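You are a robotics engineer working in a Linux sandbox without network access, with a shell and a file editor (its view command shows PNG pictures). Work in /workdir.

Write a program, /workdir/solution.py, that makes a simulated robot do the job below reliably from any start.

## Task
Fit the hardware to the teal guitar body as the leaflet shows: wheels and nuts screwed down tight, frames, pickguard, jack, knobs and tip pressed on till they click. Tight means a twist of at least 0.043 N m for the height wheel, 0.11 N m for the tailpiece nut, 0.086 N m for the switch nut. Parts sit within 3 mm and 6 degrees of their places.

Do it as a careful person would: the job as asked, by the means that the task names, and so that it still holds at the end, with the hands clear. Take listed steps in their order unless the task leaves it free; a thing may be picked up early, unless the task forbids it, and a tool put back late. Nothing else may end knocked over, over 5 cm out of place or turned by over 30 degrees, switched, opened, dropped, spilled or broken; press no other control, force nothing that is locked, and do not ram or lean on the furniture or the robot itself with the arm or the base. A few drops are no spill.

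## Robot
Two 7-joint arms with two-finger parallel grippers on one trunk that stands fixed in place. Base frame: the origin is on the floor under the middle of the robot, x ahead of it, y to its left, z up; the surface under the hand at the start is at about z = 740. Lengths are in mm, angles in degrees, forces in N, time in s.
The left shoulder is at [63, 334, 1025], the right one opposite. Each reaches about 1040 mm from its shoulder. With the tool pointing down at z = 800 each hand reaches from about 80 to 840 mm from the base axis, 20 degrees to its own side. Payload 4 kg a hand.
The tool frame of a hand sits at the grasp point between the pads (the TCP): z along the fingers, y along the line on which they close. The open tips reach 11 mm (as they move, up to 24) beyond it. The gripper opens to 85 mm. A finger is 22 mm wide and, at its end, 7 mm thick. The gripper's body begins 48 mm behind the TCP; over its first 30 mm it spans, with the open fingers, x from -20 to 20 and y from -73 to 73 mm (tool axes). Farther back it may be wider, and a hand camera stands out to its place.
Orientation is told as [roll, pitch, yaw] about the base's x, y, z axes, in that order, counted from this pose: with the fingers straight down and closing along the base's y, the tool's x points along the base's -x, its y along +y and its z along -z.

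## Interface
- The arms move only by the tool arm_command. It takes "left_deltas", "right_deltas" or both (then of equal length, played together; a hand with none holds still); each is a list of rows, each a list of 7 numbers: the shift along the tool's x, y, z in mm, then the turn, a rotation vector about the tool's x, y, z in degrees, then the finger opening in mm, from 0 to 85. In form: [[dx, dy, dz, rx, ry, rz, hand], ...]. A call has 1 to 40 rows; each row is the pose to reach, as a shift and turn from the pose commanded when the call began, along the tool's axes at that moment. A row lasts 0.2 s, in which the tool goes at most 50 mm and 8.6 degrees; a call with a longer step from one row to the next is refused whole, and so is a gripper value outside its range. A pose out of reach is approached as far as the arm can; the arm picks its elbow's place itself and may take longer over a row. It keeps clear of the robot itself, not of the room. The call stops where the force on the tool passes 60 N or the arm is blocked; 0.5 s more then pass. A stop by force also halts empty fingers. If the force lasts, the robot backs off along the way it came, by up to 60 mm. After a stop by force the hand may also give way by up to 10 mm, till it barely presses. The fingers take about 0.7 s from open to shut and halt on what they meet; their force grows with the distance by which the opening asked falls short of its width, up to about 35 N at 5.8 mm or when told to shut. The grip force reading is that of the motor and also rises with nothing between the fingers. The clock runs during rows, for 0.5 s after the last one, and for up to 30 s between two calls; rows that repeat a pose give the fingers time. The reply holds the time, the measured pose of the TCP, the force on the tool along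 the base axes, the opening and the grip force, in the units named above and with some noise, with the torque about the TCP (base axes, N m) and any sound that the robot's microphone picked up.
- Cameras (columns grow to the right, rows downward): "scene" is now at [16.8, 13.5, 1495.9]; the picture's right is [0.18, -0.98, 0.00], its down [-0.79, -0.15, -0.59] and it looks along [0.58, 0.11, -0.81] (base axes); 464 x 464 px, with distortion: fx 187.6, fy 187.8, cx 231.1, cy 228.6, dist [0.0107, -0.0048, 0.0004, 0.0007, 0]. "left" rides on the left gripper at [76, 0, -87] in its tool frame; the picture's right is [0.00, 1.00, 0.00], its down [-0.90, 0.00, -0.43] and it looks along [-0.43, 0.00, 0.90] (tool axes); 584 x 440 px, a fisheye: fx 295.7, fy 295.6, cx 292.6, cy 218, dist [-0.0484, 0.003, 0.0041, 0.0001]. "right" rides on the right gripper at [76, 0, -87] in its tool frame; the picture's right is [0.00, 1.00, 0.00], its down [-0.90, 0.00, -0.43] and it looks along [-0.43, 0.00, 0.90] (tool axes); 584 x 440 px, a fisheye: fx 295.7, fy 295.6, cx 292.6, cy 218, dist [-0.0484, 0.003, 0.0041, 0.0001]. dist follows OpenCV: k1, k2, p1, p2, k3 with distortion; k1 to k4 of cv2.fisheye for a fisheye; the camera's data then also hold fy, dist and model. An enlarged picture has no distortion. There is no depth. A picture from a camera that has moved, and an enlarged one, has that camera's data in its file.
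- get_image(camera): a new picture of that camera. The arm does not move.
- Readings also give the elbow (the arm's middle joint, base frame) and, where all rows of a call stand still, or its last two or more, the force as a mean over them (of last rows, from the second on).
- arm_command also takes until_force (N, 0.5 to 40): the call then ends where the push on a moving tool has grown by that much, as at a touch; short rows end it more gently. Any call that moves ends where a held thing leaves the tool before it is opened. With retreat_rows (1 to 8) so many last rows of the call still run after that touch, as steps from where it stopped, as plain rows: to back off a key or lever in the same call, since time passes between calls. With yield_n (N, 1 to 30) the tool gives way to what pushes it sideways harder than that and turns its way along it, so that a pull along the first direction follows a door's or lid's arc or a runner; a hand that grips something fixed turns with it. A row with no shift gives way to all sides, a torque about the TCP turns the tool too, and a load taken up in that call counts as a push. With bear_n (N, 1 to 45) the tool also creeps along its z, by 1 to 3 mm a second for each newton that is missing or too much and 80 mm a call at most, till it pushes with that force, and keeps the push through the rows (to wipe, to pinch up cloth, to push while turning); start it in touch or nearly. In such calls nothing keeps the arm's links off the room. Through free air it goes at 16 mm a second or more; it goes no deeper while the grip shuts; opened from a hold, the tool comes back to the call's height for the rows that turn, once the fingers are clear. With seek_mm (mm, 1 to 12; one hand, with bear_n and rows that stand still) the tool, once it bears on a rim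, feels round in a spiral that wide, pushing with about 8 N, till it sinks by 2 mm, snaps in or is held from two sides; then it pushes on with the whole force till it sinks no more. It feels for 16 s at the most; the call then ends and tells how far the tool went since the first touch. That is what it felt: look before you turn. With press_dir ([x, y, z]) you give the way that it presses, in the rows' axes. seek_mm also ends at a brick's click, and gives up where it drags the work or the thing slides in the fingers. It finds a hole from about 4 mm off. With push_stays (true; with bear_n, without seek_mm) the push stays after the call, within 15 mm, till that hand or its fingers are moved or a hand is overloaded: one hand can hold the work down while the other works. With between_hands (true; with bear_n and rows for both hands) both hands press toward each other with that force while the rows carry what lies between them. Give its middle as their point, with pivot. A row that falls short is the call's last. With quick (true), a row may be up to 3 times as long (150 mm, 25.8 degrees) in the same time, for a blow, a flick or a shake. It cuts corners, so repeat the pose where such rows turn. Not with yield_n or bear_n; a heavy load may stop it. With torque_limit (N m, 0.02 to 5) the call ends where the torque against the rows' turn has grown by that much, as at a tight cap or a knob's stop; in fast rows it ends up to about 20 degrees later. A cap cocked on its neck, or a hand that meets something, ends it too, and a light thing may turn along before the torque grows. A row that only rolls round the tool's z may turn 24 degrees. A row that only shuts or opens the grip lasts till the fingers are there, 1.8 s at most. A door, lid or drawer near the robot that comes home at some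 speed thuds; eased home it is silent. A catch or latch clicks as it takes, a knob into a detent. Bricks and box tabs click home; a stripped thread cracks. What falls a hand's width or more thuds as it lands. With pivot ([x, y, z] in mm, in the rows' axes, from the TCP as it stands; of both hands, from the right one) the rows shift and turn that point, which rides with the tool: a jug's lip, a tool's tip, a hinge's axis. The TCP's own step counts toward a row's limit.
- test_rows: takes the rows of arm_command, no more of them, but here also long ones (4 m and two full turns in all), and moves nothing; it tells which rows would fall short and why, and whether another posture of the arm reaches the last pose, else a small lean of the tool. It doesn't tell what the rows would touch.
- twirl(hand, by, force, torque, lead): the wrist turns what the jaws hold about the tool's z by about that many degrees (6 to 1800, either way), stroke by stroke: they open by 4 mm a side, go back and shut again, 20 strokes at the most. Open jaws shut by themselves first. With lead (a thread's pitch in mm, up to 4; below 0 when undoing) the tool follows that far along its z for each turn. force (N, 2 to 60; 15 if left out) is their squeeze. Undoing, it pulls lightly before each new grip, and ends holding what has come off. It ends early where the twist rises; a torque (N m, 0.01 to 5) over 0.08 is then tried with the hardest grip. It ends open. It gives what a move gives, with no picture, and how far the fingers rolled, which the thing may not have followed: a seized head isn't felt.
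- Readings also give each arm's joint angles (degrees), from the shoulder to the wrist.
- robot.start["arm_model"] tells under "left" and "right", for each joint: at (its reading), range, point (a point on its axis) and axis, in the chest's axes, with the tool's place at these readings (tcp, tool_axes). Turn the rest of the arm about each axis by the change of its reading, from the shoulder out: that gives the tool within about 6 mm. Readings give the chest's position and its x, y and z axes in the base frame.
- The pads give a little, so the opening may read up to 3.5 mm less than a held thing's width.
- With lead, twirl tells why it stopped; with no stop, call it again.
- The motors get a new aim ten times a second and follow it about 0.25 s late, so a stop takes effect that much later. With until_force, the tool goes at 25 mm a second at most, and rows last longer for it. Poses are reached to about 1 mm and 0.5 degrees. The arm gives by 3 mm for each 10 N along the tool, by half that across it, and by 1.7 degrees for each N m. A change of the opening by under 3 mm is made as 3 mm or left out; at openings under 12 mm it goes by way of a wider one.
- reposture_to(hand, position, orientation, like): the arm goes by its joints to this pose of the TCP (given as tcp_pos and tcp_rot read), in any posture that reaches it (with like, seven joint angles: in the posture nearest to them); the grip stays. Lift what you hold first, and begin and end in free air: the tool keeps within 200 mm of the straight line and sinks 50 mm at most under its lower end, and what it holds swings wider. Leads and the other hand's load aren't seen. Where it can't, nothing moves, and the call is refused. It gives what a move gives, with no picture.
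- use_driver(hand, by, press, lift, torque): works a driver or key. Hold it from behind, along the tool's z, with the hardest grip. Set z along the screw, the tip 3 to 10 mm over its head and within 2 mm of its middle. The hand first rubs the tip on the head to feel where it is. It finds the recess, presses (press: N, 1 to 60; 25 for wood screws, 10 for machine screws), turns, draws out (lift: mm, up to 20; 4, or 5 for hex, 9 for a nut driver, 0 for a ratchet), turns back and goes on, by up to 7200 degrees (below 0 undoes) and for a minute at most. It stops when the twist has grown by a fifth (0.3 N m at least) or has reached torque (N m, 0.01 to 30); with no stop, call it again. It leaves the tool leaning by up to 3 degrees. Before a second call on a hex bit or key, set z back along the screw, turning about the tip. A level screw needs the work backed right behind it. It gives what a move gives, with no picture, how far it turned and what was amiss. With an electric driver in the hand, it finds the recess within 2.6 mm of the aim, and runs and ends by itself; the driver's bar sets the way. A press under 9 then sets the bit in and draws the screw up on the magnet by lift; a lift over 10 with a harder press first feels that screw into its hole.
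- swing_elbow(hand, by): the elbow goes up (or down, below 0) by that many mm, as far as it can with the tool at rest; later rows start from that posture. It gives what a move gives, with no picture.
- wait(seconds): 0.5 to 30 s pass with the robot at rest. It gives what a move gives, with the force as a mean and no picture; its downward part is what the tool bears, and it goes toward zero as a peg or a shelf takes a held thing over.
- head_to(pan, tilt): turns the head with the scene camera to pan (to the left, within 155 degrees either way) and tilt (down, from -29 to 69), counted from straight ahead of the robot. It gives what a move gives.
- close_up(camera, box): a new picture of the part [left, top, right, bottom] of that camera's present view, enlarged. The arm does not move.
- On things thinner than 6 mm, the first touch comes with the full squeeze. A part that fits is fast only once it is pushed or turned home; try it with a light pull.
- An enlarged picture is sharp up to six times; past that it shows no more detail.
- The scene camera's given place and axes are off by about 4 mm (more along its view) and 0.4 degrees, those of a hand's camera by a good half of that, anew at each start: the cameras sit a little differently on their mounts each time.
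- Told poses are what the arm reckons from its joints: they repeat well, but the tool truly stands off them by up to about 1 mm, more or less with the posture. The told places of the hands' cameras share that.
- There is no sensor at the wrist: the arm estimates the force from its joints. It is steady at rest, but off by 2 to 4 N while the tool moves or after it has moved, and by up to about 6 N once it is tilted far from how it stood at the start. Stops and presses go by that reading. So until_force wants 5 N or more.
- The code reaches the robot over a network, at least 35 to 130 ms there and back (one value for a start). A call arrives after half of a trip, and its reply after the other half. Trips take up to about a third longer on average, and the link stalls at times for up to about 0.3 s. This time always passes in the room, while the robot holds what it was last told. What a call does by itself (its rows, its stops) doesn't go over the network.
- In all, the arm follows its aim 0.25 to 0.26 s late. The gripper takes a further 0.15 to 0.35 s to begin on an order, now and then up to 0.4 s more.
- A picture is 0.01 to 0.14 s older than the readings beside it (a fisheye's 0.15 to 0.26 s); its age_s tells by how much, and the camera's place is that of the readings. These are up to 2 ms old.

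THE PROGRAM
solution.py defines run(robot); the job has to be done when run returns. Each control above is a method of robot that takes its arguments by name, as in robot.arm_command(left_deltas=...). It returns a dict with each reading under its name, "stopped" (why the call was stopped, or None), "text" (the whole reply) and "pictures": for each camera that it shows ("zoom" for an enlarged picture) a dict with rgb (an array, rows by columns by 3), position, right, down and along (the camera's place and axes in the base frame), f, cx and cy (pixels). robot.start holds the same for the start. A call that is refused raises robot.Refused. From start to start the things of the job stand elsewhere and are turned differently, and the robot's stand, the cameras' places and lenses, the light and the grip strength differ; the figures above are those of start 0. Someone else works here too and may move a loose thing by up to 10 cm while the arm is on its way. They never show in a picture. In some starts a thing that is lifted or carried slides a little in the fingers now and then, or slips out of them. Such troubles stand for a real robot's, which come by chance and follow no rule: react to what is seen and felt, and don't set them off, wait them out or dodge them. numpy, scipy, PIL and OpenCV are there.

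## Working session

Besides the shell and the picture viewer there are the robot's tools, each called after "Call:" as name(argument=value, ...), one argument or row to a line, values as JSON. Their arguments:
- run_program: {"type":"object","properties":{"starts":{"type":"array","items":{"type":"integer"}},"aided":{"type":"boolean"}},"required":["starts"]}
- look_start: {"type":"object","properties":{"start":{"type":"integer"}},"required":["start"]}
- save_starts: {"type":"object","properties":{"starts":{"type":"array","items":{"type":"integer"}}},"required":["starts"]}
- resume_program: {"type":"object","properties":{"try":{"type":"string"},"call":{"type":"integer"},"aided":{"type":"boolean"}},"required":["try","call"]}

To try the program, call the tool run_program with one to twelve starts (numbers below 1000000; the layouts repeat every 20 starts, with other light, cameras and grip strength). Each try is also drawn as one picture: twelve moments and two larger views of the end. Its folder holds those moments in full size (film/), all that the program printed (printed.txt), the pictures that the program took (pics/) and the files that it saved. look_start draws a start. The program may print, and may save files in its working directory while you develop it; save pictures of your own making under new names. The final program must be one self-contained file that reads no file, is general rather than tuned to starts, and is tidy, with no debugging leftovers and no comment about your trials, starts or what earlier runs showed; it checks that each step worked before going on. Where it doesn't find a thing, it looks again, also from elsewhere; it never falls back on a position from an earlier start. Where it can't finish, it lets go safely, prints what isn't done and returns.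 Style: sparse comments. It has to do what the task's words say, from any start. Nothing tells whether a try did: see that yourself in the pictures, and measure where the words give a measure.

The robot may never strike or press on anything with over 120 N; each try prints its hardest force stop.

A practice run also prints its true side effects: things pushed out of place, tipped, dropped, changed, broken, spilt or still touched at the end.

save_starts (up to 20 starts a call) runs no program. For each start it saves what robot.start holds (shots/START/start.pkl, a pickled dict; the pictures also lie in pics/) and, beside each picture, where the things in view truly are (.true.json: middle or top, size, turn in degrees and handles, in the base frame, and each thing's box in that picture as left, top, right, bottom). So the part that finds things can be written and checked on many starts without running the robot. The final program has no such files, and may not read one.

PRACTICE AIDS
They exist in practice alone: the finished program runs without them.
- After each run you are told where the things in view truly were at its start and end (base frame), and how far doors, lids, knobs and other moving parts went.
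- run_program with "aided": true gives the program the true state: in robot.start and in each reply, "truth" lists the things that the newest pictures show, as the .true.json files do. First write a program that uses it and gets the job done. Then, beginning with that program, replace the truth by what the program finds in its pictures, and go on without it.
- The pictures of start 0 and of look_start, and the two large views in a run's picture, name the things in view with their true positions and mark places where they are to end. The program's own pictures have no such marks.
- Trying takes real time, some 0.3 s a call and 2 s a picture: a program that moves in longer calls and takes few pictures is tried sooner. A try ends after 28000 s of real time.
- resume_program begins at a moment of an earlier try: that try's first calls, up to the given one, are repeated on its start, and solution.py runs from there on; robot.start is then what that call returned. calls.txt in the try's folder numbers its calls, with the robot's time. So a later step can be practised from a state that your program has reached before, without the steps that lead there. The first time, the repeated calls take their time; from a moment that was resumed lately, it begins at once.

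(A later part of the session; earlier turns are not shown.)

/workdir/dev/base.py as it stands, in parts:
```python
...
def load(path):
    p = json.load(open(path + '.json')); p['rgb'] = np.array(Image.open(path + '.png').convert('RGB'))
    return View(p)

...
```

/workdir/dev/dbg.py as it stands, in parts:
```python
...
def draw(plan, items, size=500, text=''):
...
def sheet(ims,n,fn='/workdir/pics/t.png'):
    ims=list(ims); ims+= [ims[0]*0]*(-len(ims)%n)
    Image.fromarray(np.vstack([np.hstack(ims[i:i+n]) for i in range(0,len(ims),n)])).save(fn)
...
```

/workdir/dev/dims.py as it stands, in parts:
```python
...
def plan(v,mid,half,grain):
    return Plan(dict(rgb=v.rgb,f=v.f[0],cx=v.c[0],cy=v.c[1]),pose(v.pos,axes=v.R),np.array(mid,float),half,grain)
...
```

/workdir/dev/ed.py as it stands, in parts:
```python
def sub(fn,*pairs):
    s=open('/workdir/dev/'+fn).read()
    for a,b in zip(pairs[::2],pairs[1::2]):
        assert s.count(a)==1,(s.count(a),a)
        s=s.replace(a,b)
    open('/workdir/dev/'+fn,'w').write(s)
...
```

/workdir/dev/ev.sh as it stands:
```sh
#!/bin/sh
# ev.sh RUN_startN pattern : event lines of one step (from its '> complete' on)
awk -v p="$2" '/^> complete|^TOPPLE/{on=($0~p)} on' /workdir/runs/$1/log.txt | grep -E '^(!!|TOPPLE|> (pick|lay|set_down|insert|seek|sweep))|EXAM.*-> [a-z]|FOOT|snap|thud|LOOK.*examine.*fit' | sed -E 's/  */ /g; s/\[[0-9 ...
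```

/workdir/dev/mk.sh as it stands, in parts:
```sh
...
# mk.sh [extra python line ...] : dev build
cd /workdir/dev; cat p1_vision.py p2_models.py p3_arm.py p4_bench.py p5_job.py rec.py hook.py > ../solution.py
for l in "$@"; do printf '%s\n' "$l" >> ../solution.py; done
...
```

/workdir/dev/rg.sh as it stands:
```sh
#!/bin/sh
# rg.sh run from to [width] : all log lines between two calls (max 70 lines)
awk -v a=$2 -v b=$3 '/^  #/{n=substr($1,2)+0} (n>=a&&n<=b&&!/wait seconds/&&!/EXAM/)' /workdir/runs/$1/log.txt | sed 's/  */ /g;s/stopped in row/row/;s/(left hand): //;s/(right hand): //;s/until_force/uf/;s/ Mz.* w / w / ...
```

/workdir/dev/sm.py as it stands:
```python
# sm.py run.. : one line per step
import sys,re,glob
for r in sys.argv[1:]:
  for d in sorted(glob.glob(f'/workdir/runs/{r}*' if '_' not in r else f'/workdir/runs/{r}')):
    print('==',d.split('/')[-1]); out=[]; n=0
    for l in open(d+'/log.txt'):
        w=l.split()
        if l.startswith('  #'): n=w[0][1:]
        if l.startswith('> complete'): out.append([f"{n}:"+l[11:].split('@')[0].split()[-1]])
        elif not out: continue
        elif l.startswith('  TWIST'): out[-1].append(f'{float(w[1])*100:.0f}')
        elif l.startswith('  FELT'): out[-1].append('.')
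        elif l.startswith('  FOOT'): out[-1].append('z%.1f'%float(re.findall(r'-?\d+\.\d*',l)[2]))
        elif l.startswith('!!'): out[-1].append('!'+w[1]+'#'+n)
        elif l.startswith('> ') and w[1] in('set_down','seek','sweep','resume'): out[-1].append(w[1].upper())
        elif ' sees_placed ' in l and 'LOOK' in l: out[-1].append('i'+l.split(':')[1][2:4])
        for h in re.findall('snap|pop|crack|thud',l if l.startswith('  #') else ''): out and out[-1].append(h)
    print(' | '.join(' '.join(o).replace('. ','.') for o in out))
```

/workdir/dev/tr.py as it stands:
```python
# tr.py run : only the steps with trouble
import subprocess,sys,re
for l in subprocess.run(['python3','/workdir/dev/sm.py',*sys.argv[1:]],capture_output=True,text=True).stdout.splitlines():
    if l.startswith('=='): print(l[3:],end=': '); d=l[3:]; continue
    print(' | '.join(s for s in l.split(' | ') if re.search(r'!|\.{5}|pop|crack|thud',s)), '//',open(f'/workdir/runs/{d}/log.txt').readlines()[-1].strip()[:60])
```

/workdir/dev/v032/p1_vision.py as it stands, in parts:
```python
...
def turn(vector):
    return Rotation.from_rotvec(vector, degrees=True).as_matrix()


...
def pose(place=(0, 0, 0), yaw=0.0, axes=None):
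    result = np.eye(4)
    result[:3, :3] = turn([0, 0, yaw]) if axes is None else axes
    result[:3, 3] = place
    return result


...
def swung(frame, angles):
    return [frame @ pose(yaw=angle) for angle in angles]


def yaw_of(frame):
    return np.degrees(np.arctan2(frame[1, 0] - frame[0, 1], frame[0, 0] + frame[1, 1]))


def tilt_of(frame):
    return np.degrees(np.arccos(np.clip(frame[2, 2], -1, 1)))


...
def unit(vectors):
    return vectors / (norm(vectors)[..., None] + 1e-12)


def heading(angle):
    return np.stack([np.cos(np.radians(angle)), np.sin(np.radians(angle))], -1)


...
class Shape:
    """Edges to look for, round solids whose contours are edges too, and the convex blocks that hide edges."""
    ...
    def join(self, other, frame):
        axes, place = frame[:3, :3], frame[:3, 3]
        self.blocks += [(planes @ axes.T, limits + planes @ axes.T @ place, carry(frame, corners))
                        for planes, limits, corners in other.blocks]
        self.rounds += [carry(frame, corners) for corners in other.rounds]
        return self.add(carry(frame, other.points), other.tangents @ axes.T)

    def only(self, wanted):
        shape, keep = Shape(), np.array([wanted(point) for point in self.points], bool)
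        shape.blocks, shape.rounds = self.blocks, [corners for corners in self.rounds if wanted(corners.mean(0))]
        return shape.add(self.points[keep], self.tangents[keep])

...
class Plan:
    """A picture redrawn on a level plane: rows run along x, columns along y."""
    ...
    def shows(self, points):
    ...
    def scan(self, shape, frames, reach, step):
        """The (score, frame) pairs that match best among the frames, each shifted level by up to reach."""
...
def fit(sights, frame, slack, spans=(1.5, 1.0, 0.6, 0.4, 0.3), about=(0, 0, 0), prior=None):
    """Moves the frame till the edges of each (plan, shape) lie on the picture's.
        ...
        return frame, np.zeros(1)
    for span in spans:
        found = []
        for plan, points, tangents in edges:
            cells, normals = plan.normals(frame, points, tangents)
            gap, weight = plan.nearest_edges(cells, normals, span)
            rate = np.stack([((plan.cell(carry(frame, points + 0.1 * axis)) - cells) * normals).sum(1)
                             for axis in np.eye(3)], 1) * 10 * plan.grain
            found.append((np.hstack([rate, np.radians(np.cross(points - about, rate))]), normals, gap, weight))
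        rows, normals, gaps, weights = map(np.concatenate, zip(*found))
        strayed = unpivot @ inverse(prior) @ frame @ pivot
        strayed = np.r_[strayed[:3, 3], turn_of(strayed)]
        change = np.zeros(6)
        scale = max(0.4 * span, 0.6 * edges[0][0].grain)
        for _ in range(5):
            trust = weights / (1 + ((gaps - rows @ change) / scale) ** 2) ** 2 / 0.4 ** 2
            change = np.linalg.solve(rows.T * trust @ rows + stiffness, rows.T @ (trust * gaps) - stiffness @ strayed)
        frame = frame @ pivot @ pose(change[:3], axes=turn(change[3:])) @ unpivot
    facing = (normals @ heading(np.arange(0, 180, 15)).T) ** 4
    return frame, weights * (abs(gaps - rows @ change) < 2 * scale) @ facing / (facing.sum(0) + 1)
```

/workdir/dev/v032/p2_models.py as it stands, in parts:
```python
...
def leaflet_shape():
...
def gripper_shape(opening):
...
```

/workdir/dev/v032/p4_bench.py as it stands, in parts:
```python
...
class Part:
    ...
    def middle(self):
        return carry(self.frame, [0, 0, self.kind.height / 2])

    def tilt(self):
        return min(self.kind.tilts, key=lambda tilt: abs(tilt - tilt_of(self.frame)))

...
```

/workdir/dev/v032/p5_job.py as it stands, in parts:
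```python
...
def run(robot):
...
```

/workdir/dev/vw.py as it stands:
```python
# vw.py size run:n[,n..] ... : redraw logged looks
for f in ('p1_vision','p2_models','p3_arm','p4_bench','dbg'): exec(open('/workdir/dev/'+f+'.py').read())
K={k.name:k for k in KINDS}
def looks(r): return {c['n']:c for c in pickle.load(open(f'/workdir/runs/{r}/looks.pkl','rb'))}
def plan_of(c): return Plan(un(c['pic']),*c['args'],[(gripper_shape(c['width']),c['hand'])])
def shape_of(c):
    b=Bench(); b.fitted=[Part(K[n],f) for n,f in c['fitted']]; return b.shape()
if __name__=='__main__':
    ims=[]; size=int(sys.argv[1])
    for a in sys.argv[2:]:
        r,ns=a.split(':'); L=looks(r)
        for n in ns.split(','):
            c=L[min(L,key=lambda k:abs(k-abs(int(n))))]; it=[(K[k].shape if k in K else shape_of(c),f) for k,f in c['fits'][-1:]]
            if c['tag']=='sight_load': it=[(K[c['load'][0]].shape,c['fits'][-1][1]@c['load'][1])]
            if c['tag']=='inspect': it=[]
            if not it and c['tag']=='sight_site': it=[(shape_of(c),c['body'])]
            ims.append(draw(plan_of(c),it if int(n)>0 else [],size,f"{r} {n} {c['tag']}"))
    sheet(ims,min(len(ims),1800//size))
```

```bash
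cd /workdir/dev; python3 - <<'E'
import pickle
t=pickle.load(open('truth0.pkl','rb'))
print([x['name'] for x in t[0]])
import glob,json
for k in range(20):
  for f in glob.glob(f'/workdir/shots/{k}/pics/*scene*.true.json'):
    j=json.load(open(f))
    L=j if isinstance(j,list) else j.get('things',j)
    for x in L:
        if x.get('size',[0])[0]>400 or max(x.get('size',[0]))>400: print(k,{a:b for a,b in x.items() if a in('name','centre','yaw','size')})
E
python3 vw.py 500 032_start120:-9,-60,60
```

```text
['cream pickup', 'black pickup', 'guitar bridge', 'tailpiece', 'control plate', 'switch ring', 'pickup frame', 'pickup frame', 'height wheel', 'tailpiece nut', 'height wheel', 'tailpiece nut', 'gold dome knob', 'gold dome knob', 'gold dome knob', 'gold dome knob']
```

View /workdir/pics/t.png

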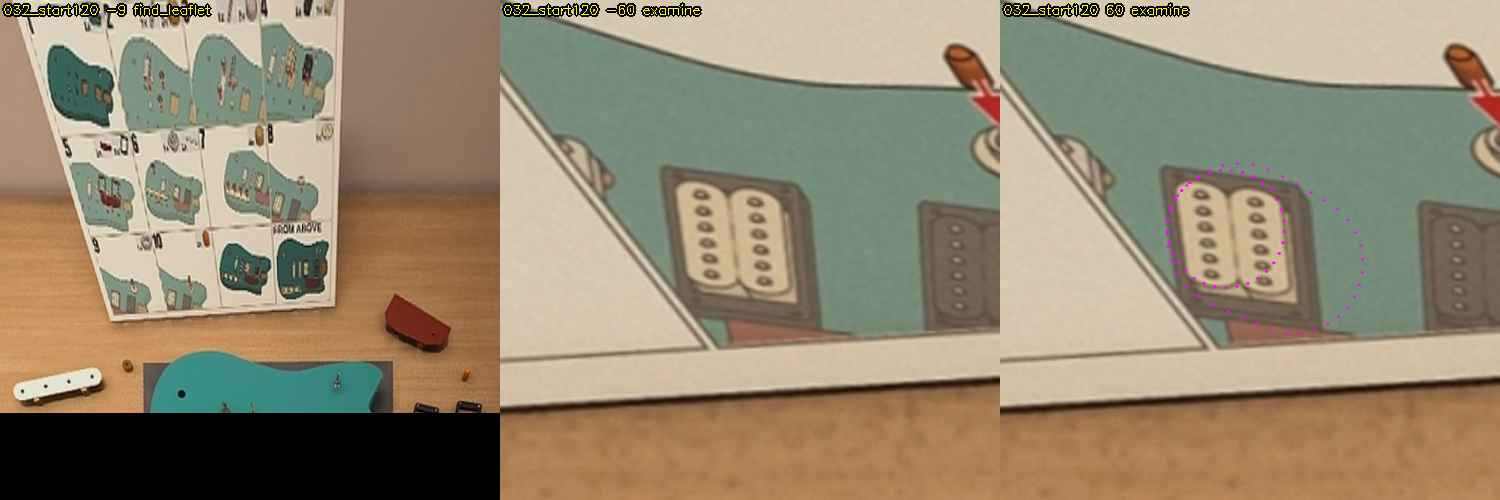

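```bash
cd /workdir/dev; cat ds.py; cat ed.py; for d in ../runs/032_*; do echo -n "$(basename $d) "; grep -E "find_body|overlook_body" $d/log.txt | head -2 | sed -E 's/.*fit//' | tr '\n' ' '; echo; done; ls ../runs | tr '\n' ' '; nproc
```

```text
# ds.py run.. : directional support of accepted examine looks
exec(open('vw.py').read().split("if __name__")[0])
import collections
R=collections.defaultdict(list)
for r in sys.argv[1:]:
  for d in sorted(glob.glob(f'/workdir/runs/{r}*')):
    d=d.split('/')[-1]
    for n,c in looks(d).items():
        if c['tag']=='examine' and c['fits'] and c['fits'][-1][0] in K:
            part=Part(K[c['fits'][-1][0]],c['fits'][-1][1]); plan=plan_of(c)
            if not plan.shows(part.middle()[None]).all(): print('hidden',d,n,part.kind.name); continue
            s=fit([(plan,Shape().join(part.kind.shape,part.frame))],pose(),[3,3,.1,0,0,3*bool(part.kind.period or part.tilt())],about=part.middle())[1]
            sc=plan.scan(part.kind.shape,[part.frame],2,0.5+part.kind.radius/150)[0][0]
            R[part.kind.name,part.tilt()].append((round(s,2),round(sc,2),d[9:],n))
for k,v in sorted(R.items()):
    v.sort(); print(k,len(v),'med',v[len(v)//2][0],'minscore',min(x[1] for x in v),' '.join(f'{a}/{b}@{c}:{n}' for a,b,c,n in v[:5]))
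def sub(fn,*pairs):
    s=open('/workdir/dev/'+fn).read()
    for a,b in zip(pairs[::2],pairs[1::2]):
        assert s.count(a)==1,(s.count(a),a)
        s=s.replace(a,b)
    open('/workdir/dev/'+fn,'w').write(s)
def cut(fn,a,b,new):
    s=open('/workdir/dev/'+fn).read(); i=s.index(a); j=s.index(b,i+1) if b else len(s)
    open('/workdir/dev/'+fn,'w').write(s[:i]+new+s[j:])
032_start118  0.62 [550.66  26.47 787.  ] [-0.    0.   -0.51]  0.73 [548.81  33.55 787.  ] [-0.    0.    0.11] 
032_start120  0.46 [610.68  81.27 787.  ] [-0.  -0.  -0.3]  0.70 [598.95  83.56 787.  ] [ 0.   -0.   -0.06] 
032_start122  0.74 [503.69 179.26 787.  ] [-0.    0.    0.09]  0.75 [499.2 182.2 787. ] [-0.   -0.    0.12] 
032_start123  0.75 [448.62  78.44 787.  ] [ 0.    0.   -0.41]  0.74 [448.37  83.5  787.  ] [0.   0.   0.11] 
032_start125  0.72 [502.86 137.14 787.  ] [ 0.   -0.   -0.06]  0.66 [497.67 133.6  787.  ] [ 0.   -0.    0.12] 
032_start126  0.69 [598.96 -14.95 787.  ] [ 0.  0. -0.]  0.76 [598.9  -16.82 787.  ] [ 0.    0.   -0.08] 
032_start127  0.73 [590.77  28.   787.  ] [ 0.    0.   -0.34]  0.75 [598.02  32.76 787.  ] [0.   0.   0.05] 
032_start129  0.71 [493.6  135.21 787.  ] [ 0.    0.   -0.28]  0.76 [498.09 132.8  787.  ] [0.   0.   0.13] 
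032_start130  0.71 [545.33  30.78 787.  ] [ 0.    0.   -0.32]  0.76 [548.08  33.5  787.  ] [0.  0.  0.1] 
032_start131  0.46 [606.28 138.77 787.  ] [ 0.    0.   -0.96]  0.72 [597.71 132.93 787.  ] [ 0.   -0.   -0.06] 
032_start132  0.71 [497.88 136.84 787.  ] [ 0.    0.   -0.61]  0.72 [497.8  132.56 787.  ] [ 0.   -0.    0.11] 
032_start137  0.71 [499.56  33.94 787.  ] [ 0.    0.   -0.06]  0.74 [498.3   33.15 787.  ] [0.   0.   0.09] 
002_start1 003_start0 004_start0 005_start0 006_start0 007_start0 008_start0 009_start0 009_start1 009_start2 009_start3 010_start29 010_start49 010_start69 010_start9 011_start9 012_start29 012_start49 012_start69 012_start9 013_start29 013_start49 013_start69 013_start9 014_start0 014_start2 015_start0 015_start9 016_start0 016_start9 017_start9 018_start9 019_start0 019_start1 019_start7 019_start9 020_start0 020_start1 020_start15 020_start2 020_start7 020_start9 021_start0 021_start15 021_start2 021_start9 022_start0 022_start2 022_start9 023_start11 023_start13 023_start14 023_start21 023_start3 023_start4 023_start6 023_start8 024_start0 024_start3 024_start7 025_start0 025_start7 026_start100 026_start101 026_start102 026_start103 026_start104 026_start105 026_start106 026_start107 026_start108 026_start109 027_start110 027_start111 027_start112 027_start117 027_start4 027_start8 028_start113 028_start114 028_start115 028_start116 028_start118 028_start119 028_start120 028_start121 028_start122 028_start123 028_start4 028_start8 029_start112 030_start113 030_start114 030_start115 030_start116 030_start118 030_start119 030_start121 030_start123 030_start4 030_start8 031_start123 032_start118 032_start120 032_start122 032_start123 032_start125 032_start126 032_start127 032_start129 032_start130 032_start131 032_start132 032_start137 2
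```

```bash
cd /workdir/dev; ./ev.sh 032_start127 "pickup frame" | head -60; python3 tr.py 032 2>/dev/null | head -30
```

```text
> pick right pickup frame[ 572.7 -403.8 740. ] pickup frame 
 LOOK 386 examine picme:0.75 fit 0.69 tone [-0 0 0.34]
 EXAM pickup frame[ 572.7 -403.8 740. ] -> pickup frame[ 573. -404. 740.]
> insert right pickup frame 
!! insert ('the pickup frame slipped from the fingers')
> seek pickup frame[596.2 -4.5 813.2] 
> pick right pickup frame[ 848.3 -384.5 740. ] pickup frame 
 LOOK 410 examine picme:0.72 picme:0.72 fit 0 tone [-0 0 0.33]
 EXAM pickup frame[ 848.3 -384.5 740. ] -> pickup frame[ 848 -384 740. ]
> set_down right pickup frame 
> lay right [ 585.93 -342.93 740. ] [ 0. 0. -45.] 
 FOOT [ -11.02 -375.4 -44.54] [ -0 -0 -45.11]
> pick right pickup frame[ 585.9 -342.9 740. ] pickup frame 
 LOOK 422 examine picme:0.72 picme:0.72 fit 0 tone [-0 0 0.33]
 EXAM pickup frame[ 585.9 -342.9 740. ] -> pickup frame[ 585 -342 740. ]
> insert right pickup frame 
!! insert ('the pickup frame did not slide into its place')
> set_down right pickup frame 
> lay right [ 573.93 -282.93 740. ] [ 0. 0. -30.] 
 FOOT [ -23.91 -315.09 -43.34] [ 0 0 -30.02]
> pick right pickup frame[ 573.9 -282.9 740. ] pickup frame 
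 LOOK 489 examine picme:0.71 picme:0.71 fit 0 tone [-0 0 0.34]
 EXAM pickup frame[ 573.9 -282.9 740. ] -> pickup frame[ 573 -282 740. ]
> insert right pickup frame 
 #534 1093.1 r 16r w0 until_force=7 > 596.9 -17 823 | 0 0 -179 F 0 -0 0 Mz -0 w 45 23 q7 -22 ez 1270 heard: snap stopped in row 8 
!! insert ('the pickup frame did not slide into its place')
> set_down right pickup frame 
> lay right [ 573.93 -282.93 740. ] [ 0. 0. -15.] 
 FOOT [ -23.12 -315. -46.78] [ -0.06 -0 -14.84]
> pick right pickup frame[ 573.9 -282.9 740. ] pickup frame 
 LOOK 556 examine picme:0.72 picme:0.72 fit 0 tone [-0 0 0.34]
 EXAM pickup frame[ 573.9 -282.9 740. ] -> pickup frame[ 573 -282 740. ]
> insert right pickup frame 
!! insert ('the pickup frame did not slide into its place')
> set_down right pickup frame 
> lay right [ 573.93 -282.93 740. ] [ 0. 0. -15.] 
 FOOT [ -23.33 -316.07 -47.45] [ 0 0 -15.28]
> pick right pickup frame[ 573.9 -282.9 740. ] pickup frame 
 LOOK 623 examine picme:0.72 picme:0.72 fit 0 tone [-0 0 0.34]
 EXAM pickup frame[ 573.9 -282.9 740. ] -> pickup frame[ 574. -283 740. ]
> insert right pickup frame 
!! insert ('the pickup frame did not slide into its place')
> set_down right pickup frame 
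> lay right [ 573.93 -282.93 740. ] [ 0. 0. -15.] 
 FOOT [ -23.09 -315.36 -47.29] [ -0 -0 -14.96]
> pick right pickup frame[ 573.9 -282.9 740. ] pickup frame 
 LOOK 690 examine picme:0.73 picme:0.73 fit 0 tone [-0 0 0.34]
 EXAM pickup frame[ 573.9 -282.9 740. ] -> pickup frame[ 574 -283 740. ]
> insert right pickup frame 
!! insert ('the pickup frame did not slide into its place')
> set_down right pickup frame 
> lay right [ 573.93 -282.93 740. ] [ 0. 0. -15.] 
!! lay ('the pickup frame slipped from the fingers')
> seek pickup frame[ 602.8 -143.5 819.2] 
> sweep 0.33 
> sweep 0.33 
> sweep 0.33 
> sweep 0.33 
> sweep 0.33 
> sweep 0.33 
032_start118: 449:plate !pick#457 SEEK .z2.5 i82 // real 2311.6301431655884 fitted 20 missing []
032_start120: 267:nut !pick#270 SEEK SWEEP !pick#297 SEEK !pick#304 SEEK !pick#312 SEEK !pick#322 SEEK !pick#325 SEEK !pick#328 SEEK !pick#343 // real 2150.680850982666 fitted 19 missing []
032_start122:  // real 2257.9462220668793 fitted 20 missing []
032_start123: 519:knob .......z3.2 snap i74 // real 2333.102001428604 fitted 20 missing []
032_start125:  // real 2165.16131401062 fitted 20 missing []
032_start126:  // real 2269.921624660492 fitted 20 missing []
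032_start127: 382:frame !insert#397 SEEK SET_DOWN .z-44.5 ................!insert#480 SET_DOWN .z-43.3 ...........snap .....!insert#547 SET_DOWN .z-46.8 ................!insert#614 SET_DOWN .z-47.5 ................!insert#681 SET_DOWN .z-47.3 ................!insert#748 SET_DOWN !lay#750 | 751:frame SEEK SWEEP SWEEP SWEEP SWEEP SWEEP SWEEP SWEEP SWEEP !complete#1125 | 1354:tip !insert#1363 SEEK SET_DOWN z-46.1 .z19.3 snap i79 // real 3610.97402715683 fitted 18 missing ['pickup frame']
032_start129: 253:nut !insert#262 SEEK !pick#272 SEEK !pick#283 SEEK !pick#293 SEEK SWEEP !pick#310 SEEK SWEEP .z16.7 2 20 4 -2 1 14 14 4 i79 | 506:jack ..z-5.8 i81 snap !press#536 RESUME i82 i77 | 570:knob .......z3.4 snap i73 // real 2486.780178308487 fitted 20 missing []
032_start130: 412:jack .......z-4.4 i78 snap i75 // real 2291.777134180069 fitted 20 missing []
032_start131: 109:wheel !pick#116 SEEK .z4.1 1 5 7 29 28 18 13 28 i79 | 432:jack SET_DOWN !lay#441 SEEK ....z-4.4 snap i76 | 521:knob !insert#530 SEEK .......z3.8 snap i71 // real 2437.9903683662415 fitted 20 missing []
032_start132: 219:bridge !pick#227 SEEK .z10.2 i84 | 486:plate !insert#496 SEEK SWEEP ................!insert#614 SET_DOWN !set_down#615 SET_DOWN !set_down#615 SET_DOWN !set_down#615 SET_DOWN !set_down#615 SET_DOWN !set_down#615 SET_DOWN !set_down#615 .z14.1 | 647:knob .........z3.6 snap i72 // real 2633.0728747844696 fitted 19 missing ['control plate']
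032_start137:  // real 2307.8952565193176 fitted 20 missing []
```

```bash
cd /workdir/dev; ./rg.sh 032_start127 392 406 200; ./rg.sh 032_start127 746 752 200;  python3 vw.py 360 032_start127:-396,-402,-431,-565,-756 032_start132:-501,-560,562,564,-620; ./ev.sh 032_start132 "control plate" | head -20; ./rg.sh 032_start132 553 570 170
```

```text
 LOOK 393 sight_site other:0.63 other:0.58 fit 0.30 [597.16 32.68 787.23] [-0.01 0. 0.28]
 LOCAL [-0.31 0.14 0. ] [-0. 0. 0.35]
 #394 881.0 r 2r w0 > 598.2 -17.3 849.0 | 0.0 -0.3 180.0 F 1.3 -0.6 -0.5 w 45.9 23.5 
 LOOK 396 sight_load other:0.78 other:0.78 fit 0.77 [598.18 -17.43 848.84] [0.69 0.02 179.8 ]
 HELD [0.33 -0.07 -23.77] [-0.06 0.14 179.89]
 #397 886.2 r 3r w0 > 596.3 -5.1 837.0 | -1.2 0.5 -179.1 F 0.2 12.7 6.8 w 1.4 17.8  row 3 the held thing left the tool
!! insert Setback('the pickup frame slipped from the fingers')
 #398 888.2 r 2r w8 > 596.2 -5.2 836.9 | -1.2 0.5 -179.2 F 0.5 -1.8 0.0 w 8.2 0.1 
 #399 889.6 r 4r w8 > 597.3 -15.1 868.1 | -0.2 0.0 -179.7 F 0.2 0.0 -0.3 w 8.2 0.0 
> seek pickup frame[596.2 -4.5 813.2] [1427s]
 #400 891.4 r 5r w85 > 554.8 -19.4 946.2 | -4.0 6.7 -180.0 F 0.1 -0.9 -0.8 w 85.3 0.1 
> scout right [596.14 -4.63 740. ] 150 150 0.33 [1428s]
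 LOOK 403 examine picme:0.45 picme:0.44
 LOOK 404 examine picme:0.34 picme:0.32
 LOOK 405 examine picme:0.53 picme:0.52
 LOOK 406 examine picme:0.25 picme:0.25
 LOOK 407 examine picme:0.20 picme:0.20
> pick right pickup frame[848.3 -384.5 740. ] pickup frame@(0.0, -50.0) [1444s]
 #746 1413.5 r 2r w0 > 598.1 -17.9 828.0 | -0.2 0.0 -179.1 F 0.4 0.2 -0.4 w 45.9 23.6 
 #747 1415.7 r 15r w0 uf=7 > 598.3 -17.9 823.9 | -0.3 -0.2 -179.1 F -0.8 -0.3 1.8 w 45.9 23.3  row 8 TOUCH
 FELT pickup_frame right -1.03 -0.11 13.2 11.6
 #748 1416.7 r 2r w0 > 598.4 -17.9 828.7 | -0.3 -0.2 -179.1 F 0.8 0.3 -1.2 w 45.9 23.9 
!! insert Setback('the pickup frame did not slide into its place')
 #749 1418.0 r 4r w0 > 597.9 -18.3 869.1 | -0.3 -0.2 -179.1 F 1.3 0.2 -2.0 w 45.9 23.6 
> set_down right pickup frame@(0.0, -50.0) [2179s]
> lay right [573.93 -282.93 740. ] [0. 0. -15.] [2180s]
 #750 1420.1 r 14r w0 > 602.6 -143.6 842.8 | -0.2 0.1 174.0 F -0.1 0.1 -0.9 w 35.4 0.0  row 6 the held thing left the tool
!! lay Setback('the pickup frame slipped from the fingers')
SKIPPED pickup frame@(0.0, -50.0) Traceback (most recent call last):
 File "solution.py", line 763, in follow
 stopped = self.send(between(self.aim, frames[0], 48, 8.4)[:-1] + frames[:count], opening)
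 File "solution.py", line 756, in send
 raise Setback(f"the {self.lost.kind.name} slipped from the fingers")
<run_path>.Setback: the pickup frame slipped from the fingers

 #751 1425.1 r 22r w0 > 260.5 -680.6 1024.3 | 0.0 -0.1 30.2 F 0.3 1.7 -1.6 w 0.0 19.5 
> complete pickup frame@(0.0, -136.0) [2186s]
> seek pickup frame[602.8 -143.5 819.2] [2186s]
 #752 1431.4 r 23r w85 > 559.9 -151.6 945.5 | -2.4 7.5 179.9 F 0.8 -0.2 0.5 w 85.3 0.0 
> scout right [602.79 -143.46 740. ] 150 150 0.33 [2190s]
> pick left control plate[618.3 498.7 752. ] control plate 
 LOOK 490 examine conte:0.90 fit 0.79 tone [0 0 0.23]
 EXAM control plate[618.3 498.7 752. ] -> control plate[618 498 752. ]
> insert left control plate 
!! insert ('the control plate slipped from the fingers')
> seek control plate[453. 262.7 827.3] 
 LOOK 502 examine conte:0.75 conte:0.75 fit 0 tone [0 0 0.22]
 EXAM control plate[450.3 265.4 787. ] -> control plate[448 268 787. ]
> sweep 0.33 
 LOOK 535 examine conte:0.65 conte:0.65 fit 0 tone [0 0 0.22]
 EXAM control plate[446.4 275.6 787. ] -> control plate[446 275 787. ]
> pick left control plate[448.8 268.1 787. ] control plate 
 LOOK 556 examine conte:0.63 conte:0.63 fit 0 tone [0 0 0.26]
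 EXAM control plate[448.8 268.1 787. ] -> control plate[448 271 787. ]
> insert left control plate 
!! insert ('the control plate did not slide into its place')
> set_down left control plate 
!! set_down ('there is no room to set the control plate down')
> set_down left control plate 
!! set_down ('there is no room to set the control plate down')
 #554 1153.2 l 13r w44 > 448.4 268.3 884.6 | -0.1 -0.2 108.2 F 2.3 -0.7 -2.0 w 44.0 0.1 
 LOOK 556 examine conte:0.63 conte:0.63 fit 0.33 tone [0.52 0.18 0.26]
 #557 1156.4 l 3r w44 > 448.0 271.8 835.5 | 0.3 0.1 108.8 F -0.3 0.1 -0.4 w 44.0 0.0 
 #558 1158.4 l 7r w44 uf=9 > 448.0 271.0 810.1 | 0.3 0.1 108.8 F 1.6 -0.3 -1.2 w 44.0 0.0 
 #559 1160.0 l 2r w0 > 448.5 271.2 811.0 | 0.0 0.2 108.8 F 1.2 -1.1 -0.5 w 32.1 33.6 
 #560 1161.2 l 3r w0 > 448.7 271.4 822.3 | 0.0 0.1 108.8 F -0.6 -0.1 -1.8 w 32.1 34.0 
> insert left control plate@(-103.0, 75.5) [1758s]
 #561 1163.0 l 6r w0 > 445.6 257.3 850.0 | -0.1 0.2 90.0 F 1.2 0.3 -3.0 w 32.1 33.4 
 LOOK 563 sight_site other:0.75 other:0.63 fit 0.69 [498.15 131.53 787.39] [-0. -0. -0.11]
 LOCAL [-0. 0.03 0. ] [0. -0. -0.04]
 #564 1166.0 l 4r w0 > 395.3 207.6 849.0 | -0.1 0.2 90.1 F 1.5 0.3 -0.8 w 32.1 33.8 
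 LOOK 566 sight_load other:0.65 other:0.49 fit 0.88 [395.82 209.03 856.24] [-5.78 7.7 89.95]
 HELD [-2.06 -0.08 -16.49] [12.83 -2.06 179.53]
 #567 1170.1 l 3r w0 > 394.6 207.2 822.8 | -1.6 -8.2 89.8 F -1.1 0.8 -1.4 w 32.1 33.4 
 #568 1173.0 l 15r w0 uf=7 > 394.7 207.2 812.5 | -1.4 -8.0 89.8 F 0.3 -0.4 -2.2 w 32.1 34.3  row 11 TOUCH
 FELT control_plate left 0.22 0.11 8.5 5.5
 #569 1174.2 l 3r w0 > 394.4 207.3 824.3 | -1.5 -8.0 89.8 F 0.0 -0.2 -2.6 w 32.1 33.7 
 #570 1175.2 l 2r w0 > 394.4 207.5 822.6 | -1.1 -8.3 90.2 F -0.3 -1.0 -1.6 w 32.1 33.8 
```

View /workdir/pics/t.png

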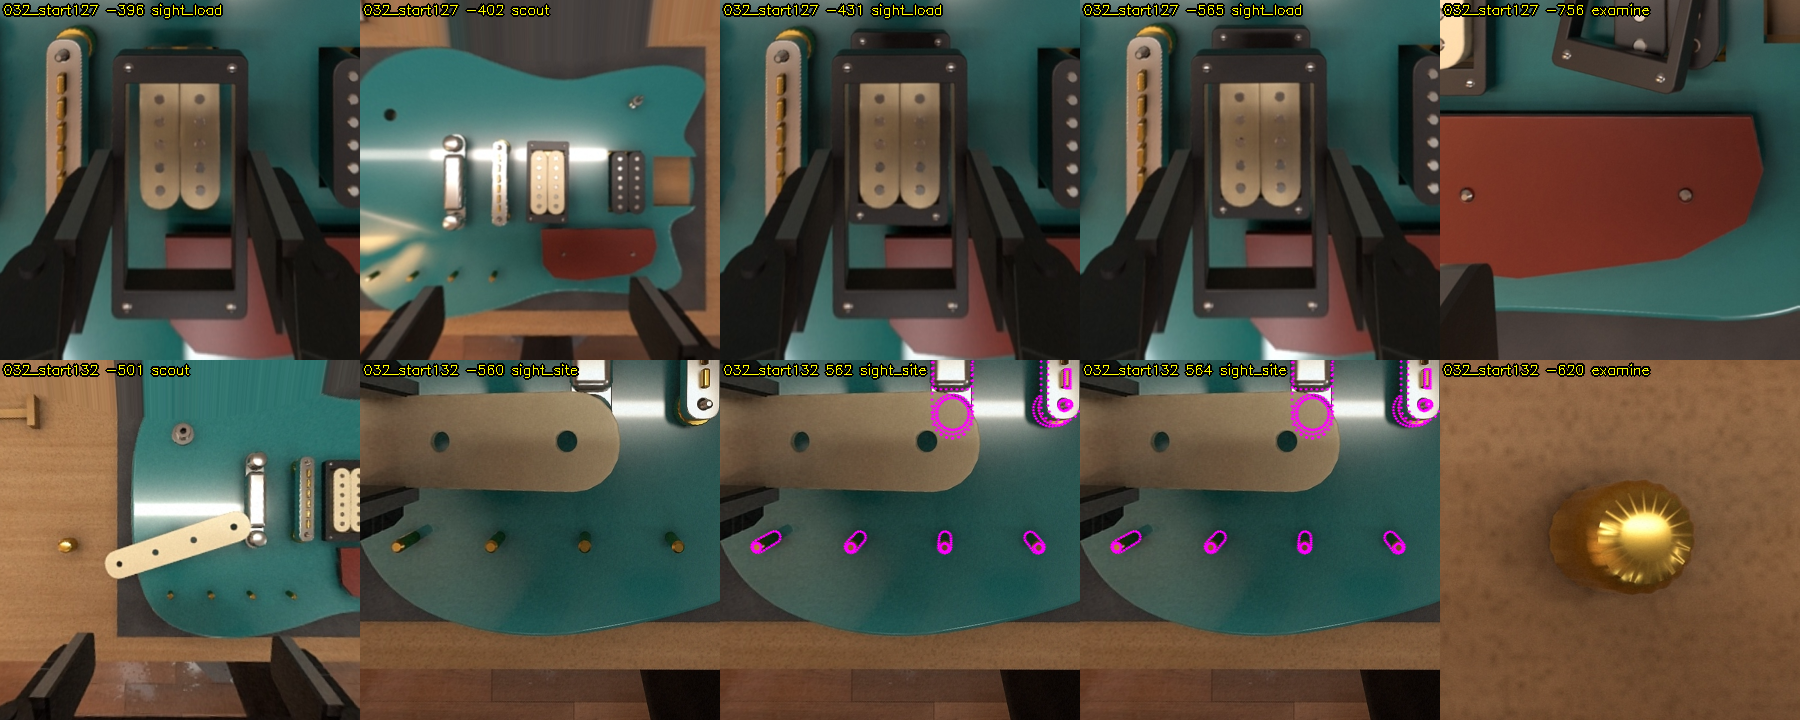

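```bash
cd /workdir/dev
python3 - <<'E'
exec(open('ed.py').read())
sub('p1_vision.py',"""            found.append((np.hstack([rate, np.radians(np.cross(points - about, rate))]), normals, gap, weight))
        rows, normals, gaps, weights""","""            outward = normals * np.sign((normals * (cells - cells.mean(0))).sum(1))[:, None]
            found.append((np.hstack([rate, np.radians(np.cross(points - about, rate))]), outward, gap, weight))
        rows, outward, gaps, weights""",
"facing = (normals @ heading(np.arange(0, 180, 15)).T) ** 4","facing = (outward @ heading(np.arange(0, 360, 15)).T).clip(0) ** 4")
E
cat > ds.py <<'E'
# ds.py run.. : directional support of accepted examine looks -> /tmp/ds.pkl
exec(open('vw.py').read().split("if __name__")[0])
import collections
R=collections.defaultdict(list)
for r in sys.argv[1:]:
  for d in sorted(glob.glob(f'/workdir/runs/{r}*')):
    d=d.split('/')[-1]
    for n,c in looks(d).items():
        if c['tag']=='examine' and c['fits'] and c['fits'][-1][0] in K:
            part=Part(K[c['fits'][-1][0]],c['fits'][-1][1]); plan=plan_of(c)
            if not plan.shows(part.middle()[None]).all(): continue
            s=fit([(plan,Shape().join(part.kind.shape,part.frame))],pose(),[3,3,.1,0,0,3*bool(part.kind.period or part.tilt())],about=part.middle())[1]
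            sc=plan.scan(part.kind.shape,[part.frame],2,0.5+part.kind.radius/150)[0][0]
            R[part.kind.name,part.tilt()].append((round(s.min(),2),round(s.mean(),2),round(sc,2),d[1:3]+'_'+d[9:],n))
pickle.dump(R,open('/tmp/ds.pkl','wb'))
for k,v in sorted(R.items()):
    v.sort(); print(k,len(v),'med',v[len(v)//2][:3],' '.join(f'{a}/{m}/{b}@{c}:{n}' for a,m,b,c,n in (v[:5] if not k[1] else v[::1+len(v)//12])))
E
time python3 ds.py 032 | sed 's/np.float64//g;s/0\././g'
```

```text
('bridge', 0) 26 med ((.53), (.7), .85) .27/.5/.86@32_129:70 .36/.53/.87@32_118:195 .36/.61/.85@32_123:226 .4/.56/.87@32_129:191 .41/.56/.81@32_120:195
('control plate', 0) 29 med ((.6), (.85), .91) .04/.44/.76@32_132:502 .16/.39/.64@32_132:535 .17/.37/.63@32_132:556 .4/.83/.9@32_126:453 .52/.86/.87@32_120:510
('height wheel', 0) 51 med ((.71), (.86), .79) .42/.53/.67@32_132:84 .44/.68/.74@32_122:79 .49/.57/.82@32_131:83 .52/.69/.75@32_123:82 .52/.71/.71@32_131:113
('jack', 0) 27 med ((.53), (.62), .75) .21/.52/.63@32_120:37 .25/.52/.83@32_137:38 .35/.55/.82@32_122:37 .36/.5/.64@32_127:38 .36/.57/.67@32_118:41
('knob', 0) 97 med ((.36), (.58), .65) .0/.48/.73@32_132:75 .02/.47/.76@32_125:75 .04/.57/.7@32_127:74 .05/.45/.71@32_120:80 .05/.46/.68@32_131:82
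('knob', 90) 3 med ((.34), (.65), .76) .08/.52/.76@32_131:534 .34/.65/.76@32_131:613 .7/.83/.73@32_131:601
('pickguard', 0) 24 med ((.56), (.71), .85) .33/.73/.76@32_122:357 .36/.68/.77@32_129:438 .38/.65/.85@32_123:44 .39/.65/.77@32_132:389 .42/.73/.83@32_120:44
('pickup', 0) 48 med ((.68), (.77), .78) .26/.57/.75@32_132:351 .34/.55/.85@32_123:36 .34/.67/.84@32_137:50 .35/.65/.84@32_129:419 .43/.72/.77@32_131:39
('pickup frame', 0) 53 med ((.58), (.69), .69) .2/.66/.75@32_126:33 .31/.65/.81@32_130:33 .37/.77/.79@32_130:34 .38/.71/.71@32_132:435 .42/.69/.77@32_126:34
('switch nut', 0) 24 med ((.72), (.83), .81) .5/.69/.67@32_120:38 .51/.65/.63@32_125:38 .55/.67/.69@32_130:41 .56/.68/.67@32_131:53 .57/.74/.72@32_129:38
('switch ring', 0) 24 med ((.58), (.79), .86) .31/.66/.85@32_127:49 .37/.68/.84@32_125:49 .38/.73/.87@32_122:48 .43/.72/.86@32_131:51 .52/.8/.86@32_137:586
('switch tip', 0) 25 med ((.44), (.66), .68) .0/.44/.71@32_132:39 .06/.53/.73@32_120:50 .09/.47/.72@32_129:39 .12/.47/.71@32_125:39 .12/.51/.73@32_137:40
('switch tip', 90) 2 med ((.51), (.72), .66) .0/.42/.72@32_127:1374 .51/.72/.66@32_127:1377
('tailpiece', 0) 24 med ((.37), (.44), .63) .21/.36/.58@32_123:114 .27/.45/.76@32_132:110 .28/.42/.65@32_127:71 .28/.53/.73@32_137:90 .31/.5/.66@32_131:94
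('tailpiece nut', 0) 50 med ((.72), (.8), .66) .27/.45/.57@32_120:60 .51/.73/.61@32_120:83 .51/.75/.65@32_129:257 .57/.73/.57@32_123:80 .58/.73/.58@32_137:235
('tailpiece nut', 90) 40 med ((.11), (.35), .51) .0/.38/.71@32_120:286 .02/.46/.69@32_129:281 .06/.29/.57@32_120:275 .08/.41/.66@32_129:270 .09/.33/.71@32_129:301 .11/.35/.51@32_129:325 .11/.55/.53@32_120:301 .13/.41/.6@32_129:315 .16/.54/.53@32_120:298 .18/.56/.5@32_120:329
real	0m29.433s
user	0m28.059s
sys	0m1.830s
```

```bash
cd /workdir/dev; python3 ds.py 027 028 029 030 031 032 >/dev/null; python3 - <<'E'
import pickle,numpy as np
R=pickle.load(open('/tmp/ds.pkl','rb'))
for k,v in sorted(R.items()):
    t=sorted((round((a+m+b)/3,2),c,n) for a,m,b,c,n in v)
    if k[1]: print(k,len(v),' '.join(f'{a}@{c}:{n}' for a,c,n in t[-14:]).replace('0.','.'))
    else: print(k,len(v),np.percentile([x[0] for x in t],[0,3,10,25,50]).round(2))
E
cat x5.py
```

```text
('bridge', 0) 56 [0.54 0.58 0.59 0.62 0.68]
('control plate', 0) 57 [0.39 0.41 0.71 0.77 0.81]
('height wheel', 0) 112 [0.45 0.56 0.65 0.7  0.75]
('jack', 0) 74 [0.37 0.41 0.5  0.55 0.6 ]
('jack', 63.5) 34 .39@27_8:223 .39@27_8:237 .4@27_4:568 .4@27_8:216 .41@27_112:194 .42@27_112:191 .44@27_110:268 .44@27_4:576 .44@27_8:209 .46@27_110:249 .47@27_110:206 .47@27_110:235 .47@27_110:242 .48@27_110:199
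('jack', 116) 7 .33@27_4:648 .37@27_4:673 .38@27_112:244 .43@27_112:276 .44@27_112:287 .46@27_111:274 .46@27_112:238
('knob', 0) 242 [0.34 0.38 0.41 0.46 0.53]
('knob', 90) 23 .49@27_110:101 .49@27_111:328 .5@27_117:279 .5@27_8:97 .54@30_8:599 .58@32_131:613 .59@27_112:99 .59@30_4:654 .62@27_111:331 .62@27_8:352 .68@27_111:98 .71@27_111:315 .73@27_110:309 .75@32_131:601
('pickguard', 0) 60 [0.41 0.44 0.56 0.64 0.68]
('pickup', 0) 115 [0.45 0.53 0.61 0.68 0.74]
('pickup', 90) 11 .36@27_8:348 .37@27_8:267 .38@27_4:723 .39@27_8:287 .4@27_8:279 .4@27_8:295 .41@27_8:327 .43@27_8:311 .43@27_8:319 .46@27_8:303 .6@27_4:713
('pickup frame', 0) 115 [0.49 0.52 0.6  0.65 0.69]
('switch nut', 0) 53 [0.46 0.5  0.62 0.68 0.75]
('switch ring', 0) 51 [0.55 0.58 0.62 0.67 0.74]
('switch tip', 0) 63 [0.38 0.42 0.44 0.52 0.6 ]
('switch tip', 90) 12 .38@32_127:1374 .43@27_111:160 .43@27_112:141 .45@27_8:144 .47@27_8:147 .48@27_110:148 .48@27_112:138 .49@27_111:163 .51@27_117:146 .53@27_117:143 .57@27_110:151 .63@32_127:1377
('tailpiece', 0) 52 [0.38 0.4  0.46 0.49 0.51]
('tailpiece nut', 0) 158 [0.27 0.29 0.33 0.43 0.69]
('tailpiece nut', 90) 50 .41@32_120:329 .41@32_129:317 .42@32_129:284 .42@32_129:319 .43@32_120:337 .43@32_129:294 .44@27_111:394 .44@32_120:320 .44@32_129:308 .45@32_120:310 .45@32_120:318 .46@27_8:407 .55@27_112:378 .61@27_111:398
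def topple(job,site):
    b,kind=job.bench,site.kind
    if kind is PICKUP:
        g=Kind.grasps; Kind.grasps=lambda s,stand:[x for x in s.rescues(90) if x[0]<10]
    arm,part=job.choose(site)
    try: job.pick(arm,part,site)
    finally:
        if kind is PICKUP: Kind.grasps=g
    rest=kind.rest(90) if kind is PICKUP else pose(axes=turn([0,58,0])@arm.load.frame[:3,:3])
    if kind is not PICKUP:
        h=rest@inverse(arm.load.frame); rest=raised(rest,2-min(lowest(h,hand_boxes(0,30)),carry(rest,kind.skin)[:,2].min()))
    for spot in sorted((s for s in b.free_spots(kind.radius+12) if s[2]<741),key=lambda s:abs(norm(s[:2]-arm.shoulder[:2])-540)):
        fs=b.settings(arm,arm.load,arm.span,[f@rest for f in swung(pose(spot),range(0,360,10))])
        if fs: break
    log('TOPPLE',kind.name,rel(fs[0])); h=fs[0]@inverse(arm.load.frame)
    job.travel(arm,raised(h,30)); arm.feel(h,8,3); arm.lost=job.release(arm); arm.fingers(min(85,arm.span+25)); arm.move(raised(arm.aim@pose([0,0,30]),40)); b.upset.add(kind)
def MAIN(job):
    job.survey()
    for i in (13,19,11,6,14,4):
        site=STEPS[i]
        try: topple(job,site)
        except Exception: log('TOPPLE FAILED',traceback.format_exc(limit=-2)); job.bench.upset.add(site.kind)
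        try:
            if i==4: job.insert=job.fasten=lambda *a:0
            job.complete(site)
        except Exception as e: log('SKIPPED',show(site),traceback.format_exc(limit=-3)); print('SKIPPED',show(site),e); put_away(job)
    put_away(job)
```

```bash
cd /workdir/dev; ./rg.sh 032_start129 532 537 220; cat > t.py <<'E'
exec(open('vw.py').read().split("if __name__")[0])
import time
def perch(plan,part):
    kind=part.kind
    for size in (1,1,0.5,0.5,0.25,0.25):
        middle,frames=part.middle(),[]
        for rise,*angles in size*np.array(list(itertools.product((0,-1,1),repeat=4)))*[10,14,500/kind.radius,200/kind.radius]:
            frames.append(pose(middle+rise*unit(plan.eye-middle),axes=turn(part.frame[:3,:3]@angles))@pose(-middle)@part.frame)
        score,frame=plan.scan(kind.shape,frames,8*size,max(0.5+kind.radius/150,2.5*size))[0]
        part=Part(kind,frame)
    return score,part
ims=[]
for r,n in (('032_start132',502),('032_start132',535),('032_start132',556),('032_start132',490),('032_start127',422),('032_start127',386)):
    c=looks(r)[n]; plan=plan_of(c); part=Part(K[c['fits'][-1][0]],c['fits'][-1][1]); t=time.time()
    s,p=perch(plan,part)
    sh,sup=fit([(plan,Shape().join(p.kind.shape,p.frame))],pose(),[3]*6,about=p.middle())
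    f=sh@p.frame
    print(n,c['scores'][0][1],s,f[:3,3].round(1),tilt_of(f).round(1),sup.min().round(2),sup.mean().round(2),time.time()-t)
    ims.append(draw(plan,[(p.kind.shape,f)],400,str(n)))
for d in sorted(glob.glob('/workdir/runs/032*')):
    d=d.split('/')[-1]; L=looks(d)
    c0=[c for c in L.values() if c['tag']=='find_leaflet'][0]; f=c0['fits'][-1][1]
    c=[c for c in L.values() if c['tag']=='scout'][2]
    plan=Plan(un(c['pic']),c['args'][0],f[:3,3],330,0.9,[(gripper_shape(c['width']),c['hand'])])
    shape=leaflet_shape().only(lambda p:p[2]<100)
    s,g=plan.scan(shape,swung(f,range(-30,31)),105,2.7)[0]
    g,sup=fit([(plan,shape)],g,[5,5,0,0,0,3],(3,2,1.5,1.5))
    print(d,round(s,2),(g[:2,3]-f[:2,3]).round(1),g[:2,3].round(1),(yaw_of(g)-yaw_of(f)).round(1),sup.mean().round(2))
    if d[-3:] in('120','123'): ims.append(draw(plan,[(shape,g)],400,d))
sheet(ims,4)
E
python3 t.py
```

```text
 #533 1047.6 l 5r w40 > 573.4 261.3 826.8 | 0.1 -0.2 179.9 F 0.8 -0.2 -0.5 w 39.9 0.0 
 #534 1049.1 l 2r w18 > 574.7 259.3 824.6 | 0.1 -0.1 179.9 F 1.7 -0.5 -0.8 w 17.8 0.0 
 #535 1054.0 l 27r w18 uf=30 > 572.7 259.9 813.3 | 0.2 0.7 179.8 F 0.3 1.2 1.6 w 16.1 8.2  heard: snap row 22 TOUCH
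 #536 1054.7 l 3r w18 > 573.4 259.0 820.4 | -0.3 -0.3 179.8 F 0.5 0.6 -0.6 w 17.5 0.0  row 2 the held thing left the tool
!! press Setback('the left arm fell short: row 2 the held thing left the tool; the commanded pose is now the measured one')
 #537 1055.9 l 2r w24 > 573.4 258.9 820.3 | -0.3 -0.3 179.8 F 0.8 -0.3 -1.0 w 24.8 0.1 
502 0.7489120364189148 0.8796708583831787 [448.9 269.  794.4] 10.2 0.82 0.92 0.6802659034729004
535 0.6491222977638245 0.8548295497894287 [447.2 271.8 789.3] 7.6 0.45 0.71 0.6998763084411621
556 0.6286795139312744 0.8699725866317749 [449.1 268.8 794.3] 8.8 0.78 0.92 0.6851291656494141
490 0.8958055377006531 0.8972060084342957 [618.3 498.6 752. ] 2.5 0.81 0.94 0.6573035717010498
422 0.7204311490058899 0.6982763409614563 [ 586.1 -342.4  740.8] 0.7 0.62 0.68 0.7827188968658447
386 0.7460123896598816 0.7295163869857788 [ 572.7 -404.   739.4] 0.4 0.5 0.76 0.78143310546875
032_start118 0.62 [-7.2 13.6] [790.5  30.8] -1.3 0.6
032_start120 0.54 [-31.2  -1.5] [860.3 145.4] 0.7 0.58
032_start122 0.62 [-7.6  7. ] [735.9 188.4] -0.9 0.65
032_start123 0.68 [-3.1  7.9] [659.1  48.5] 0.2 0.56
032_start125 0.57 [-10.1  -7.3] [742.4  20.4] 1.5 0.51
032_start126 0.6 [-2.2 -4.4] [ 806.7 -118.4] -0.1 0.52
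032_start127 0.61 [ 3.8 -0.4] [824.3  66.9] 0.7 0.51
032_start129 0.63 [ 6.1 -3.5] [738.6 173.3] 1.0 0.63
032_start130 0.67 [5.7 4.3] [810.   -3.3] -0.2 0.54
032_start131 0.66 [-12.6  -2.9] [852.3 159.7] 1.5 0.66
032_start132 0.64 [-0.8 -7. ] [725.4  55.8] 1.1 0.55
032_start137 0.62 [-5.5 -1.7] [719.4 -29.7] 1.2 0.55
```

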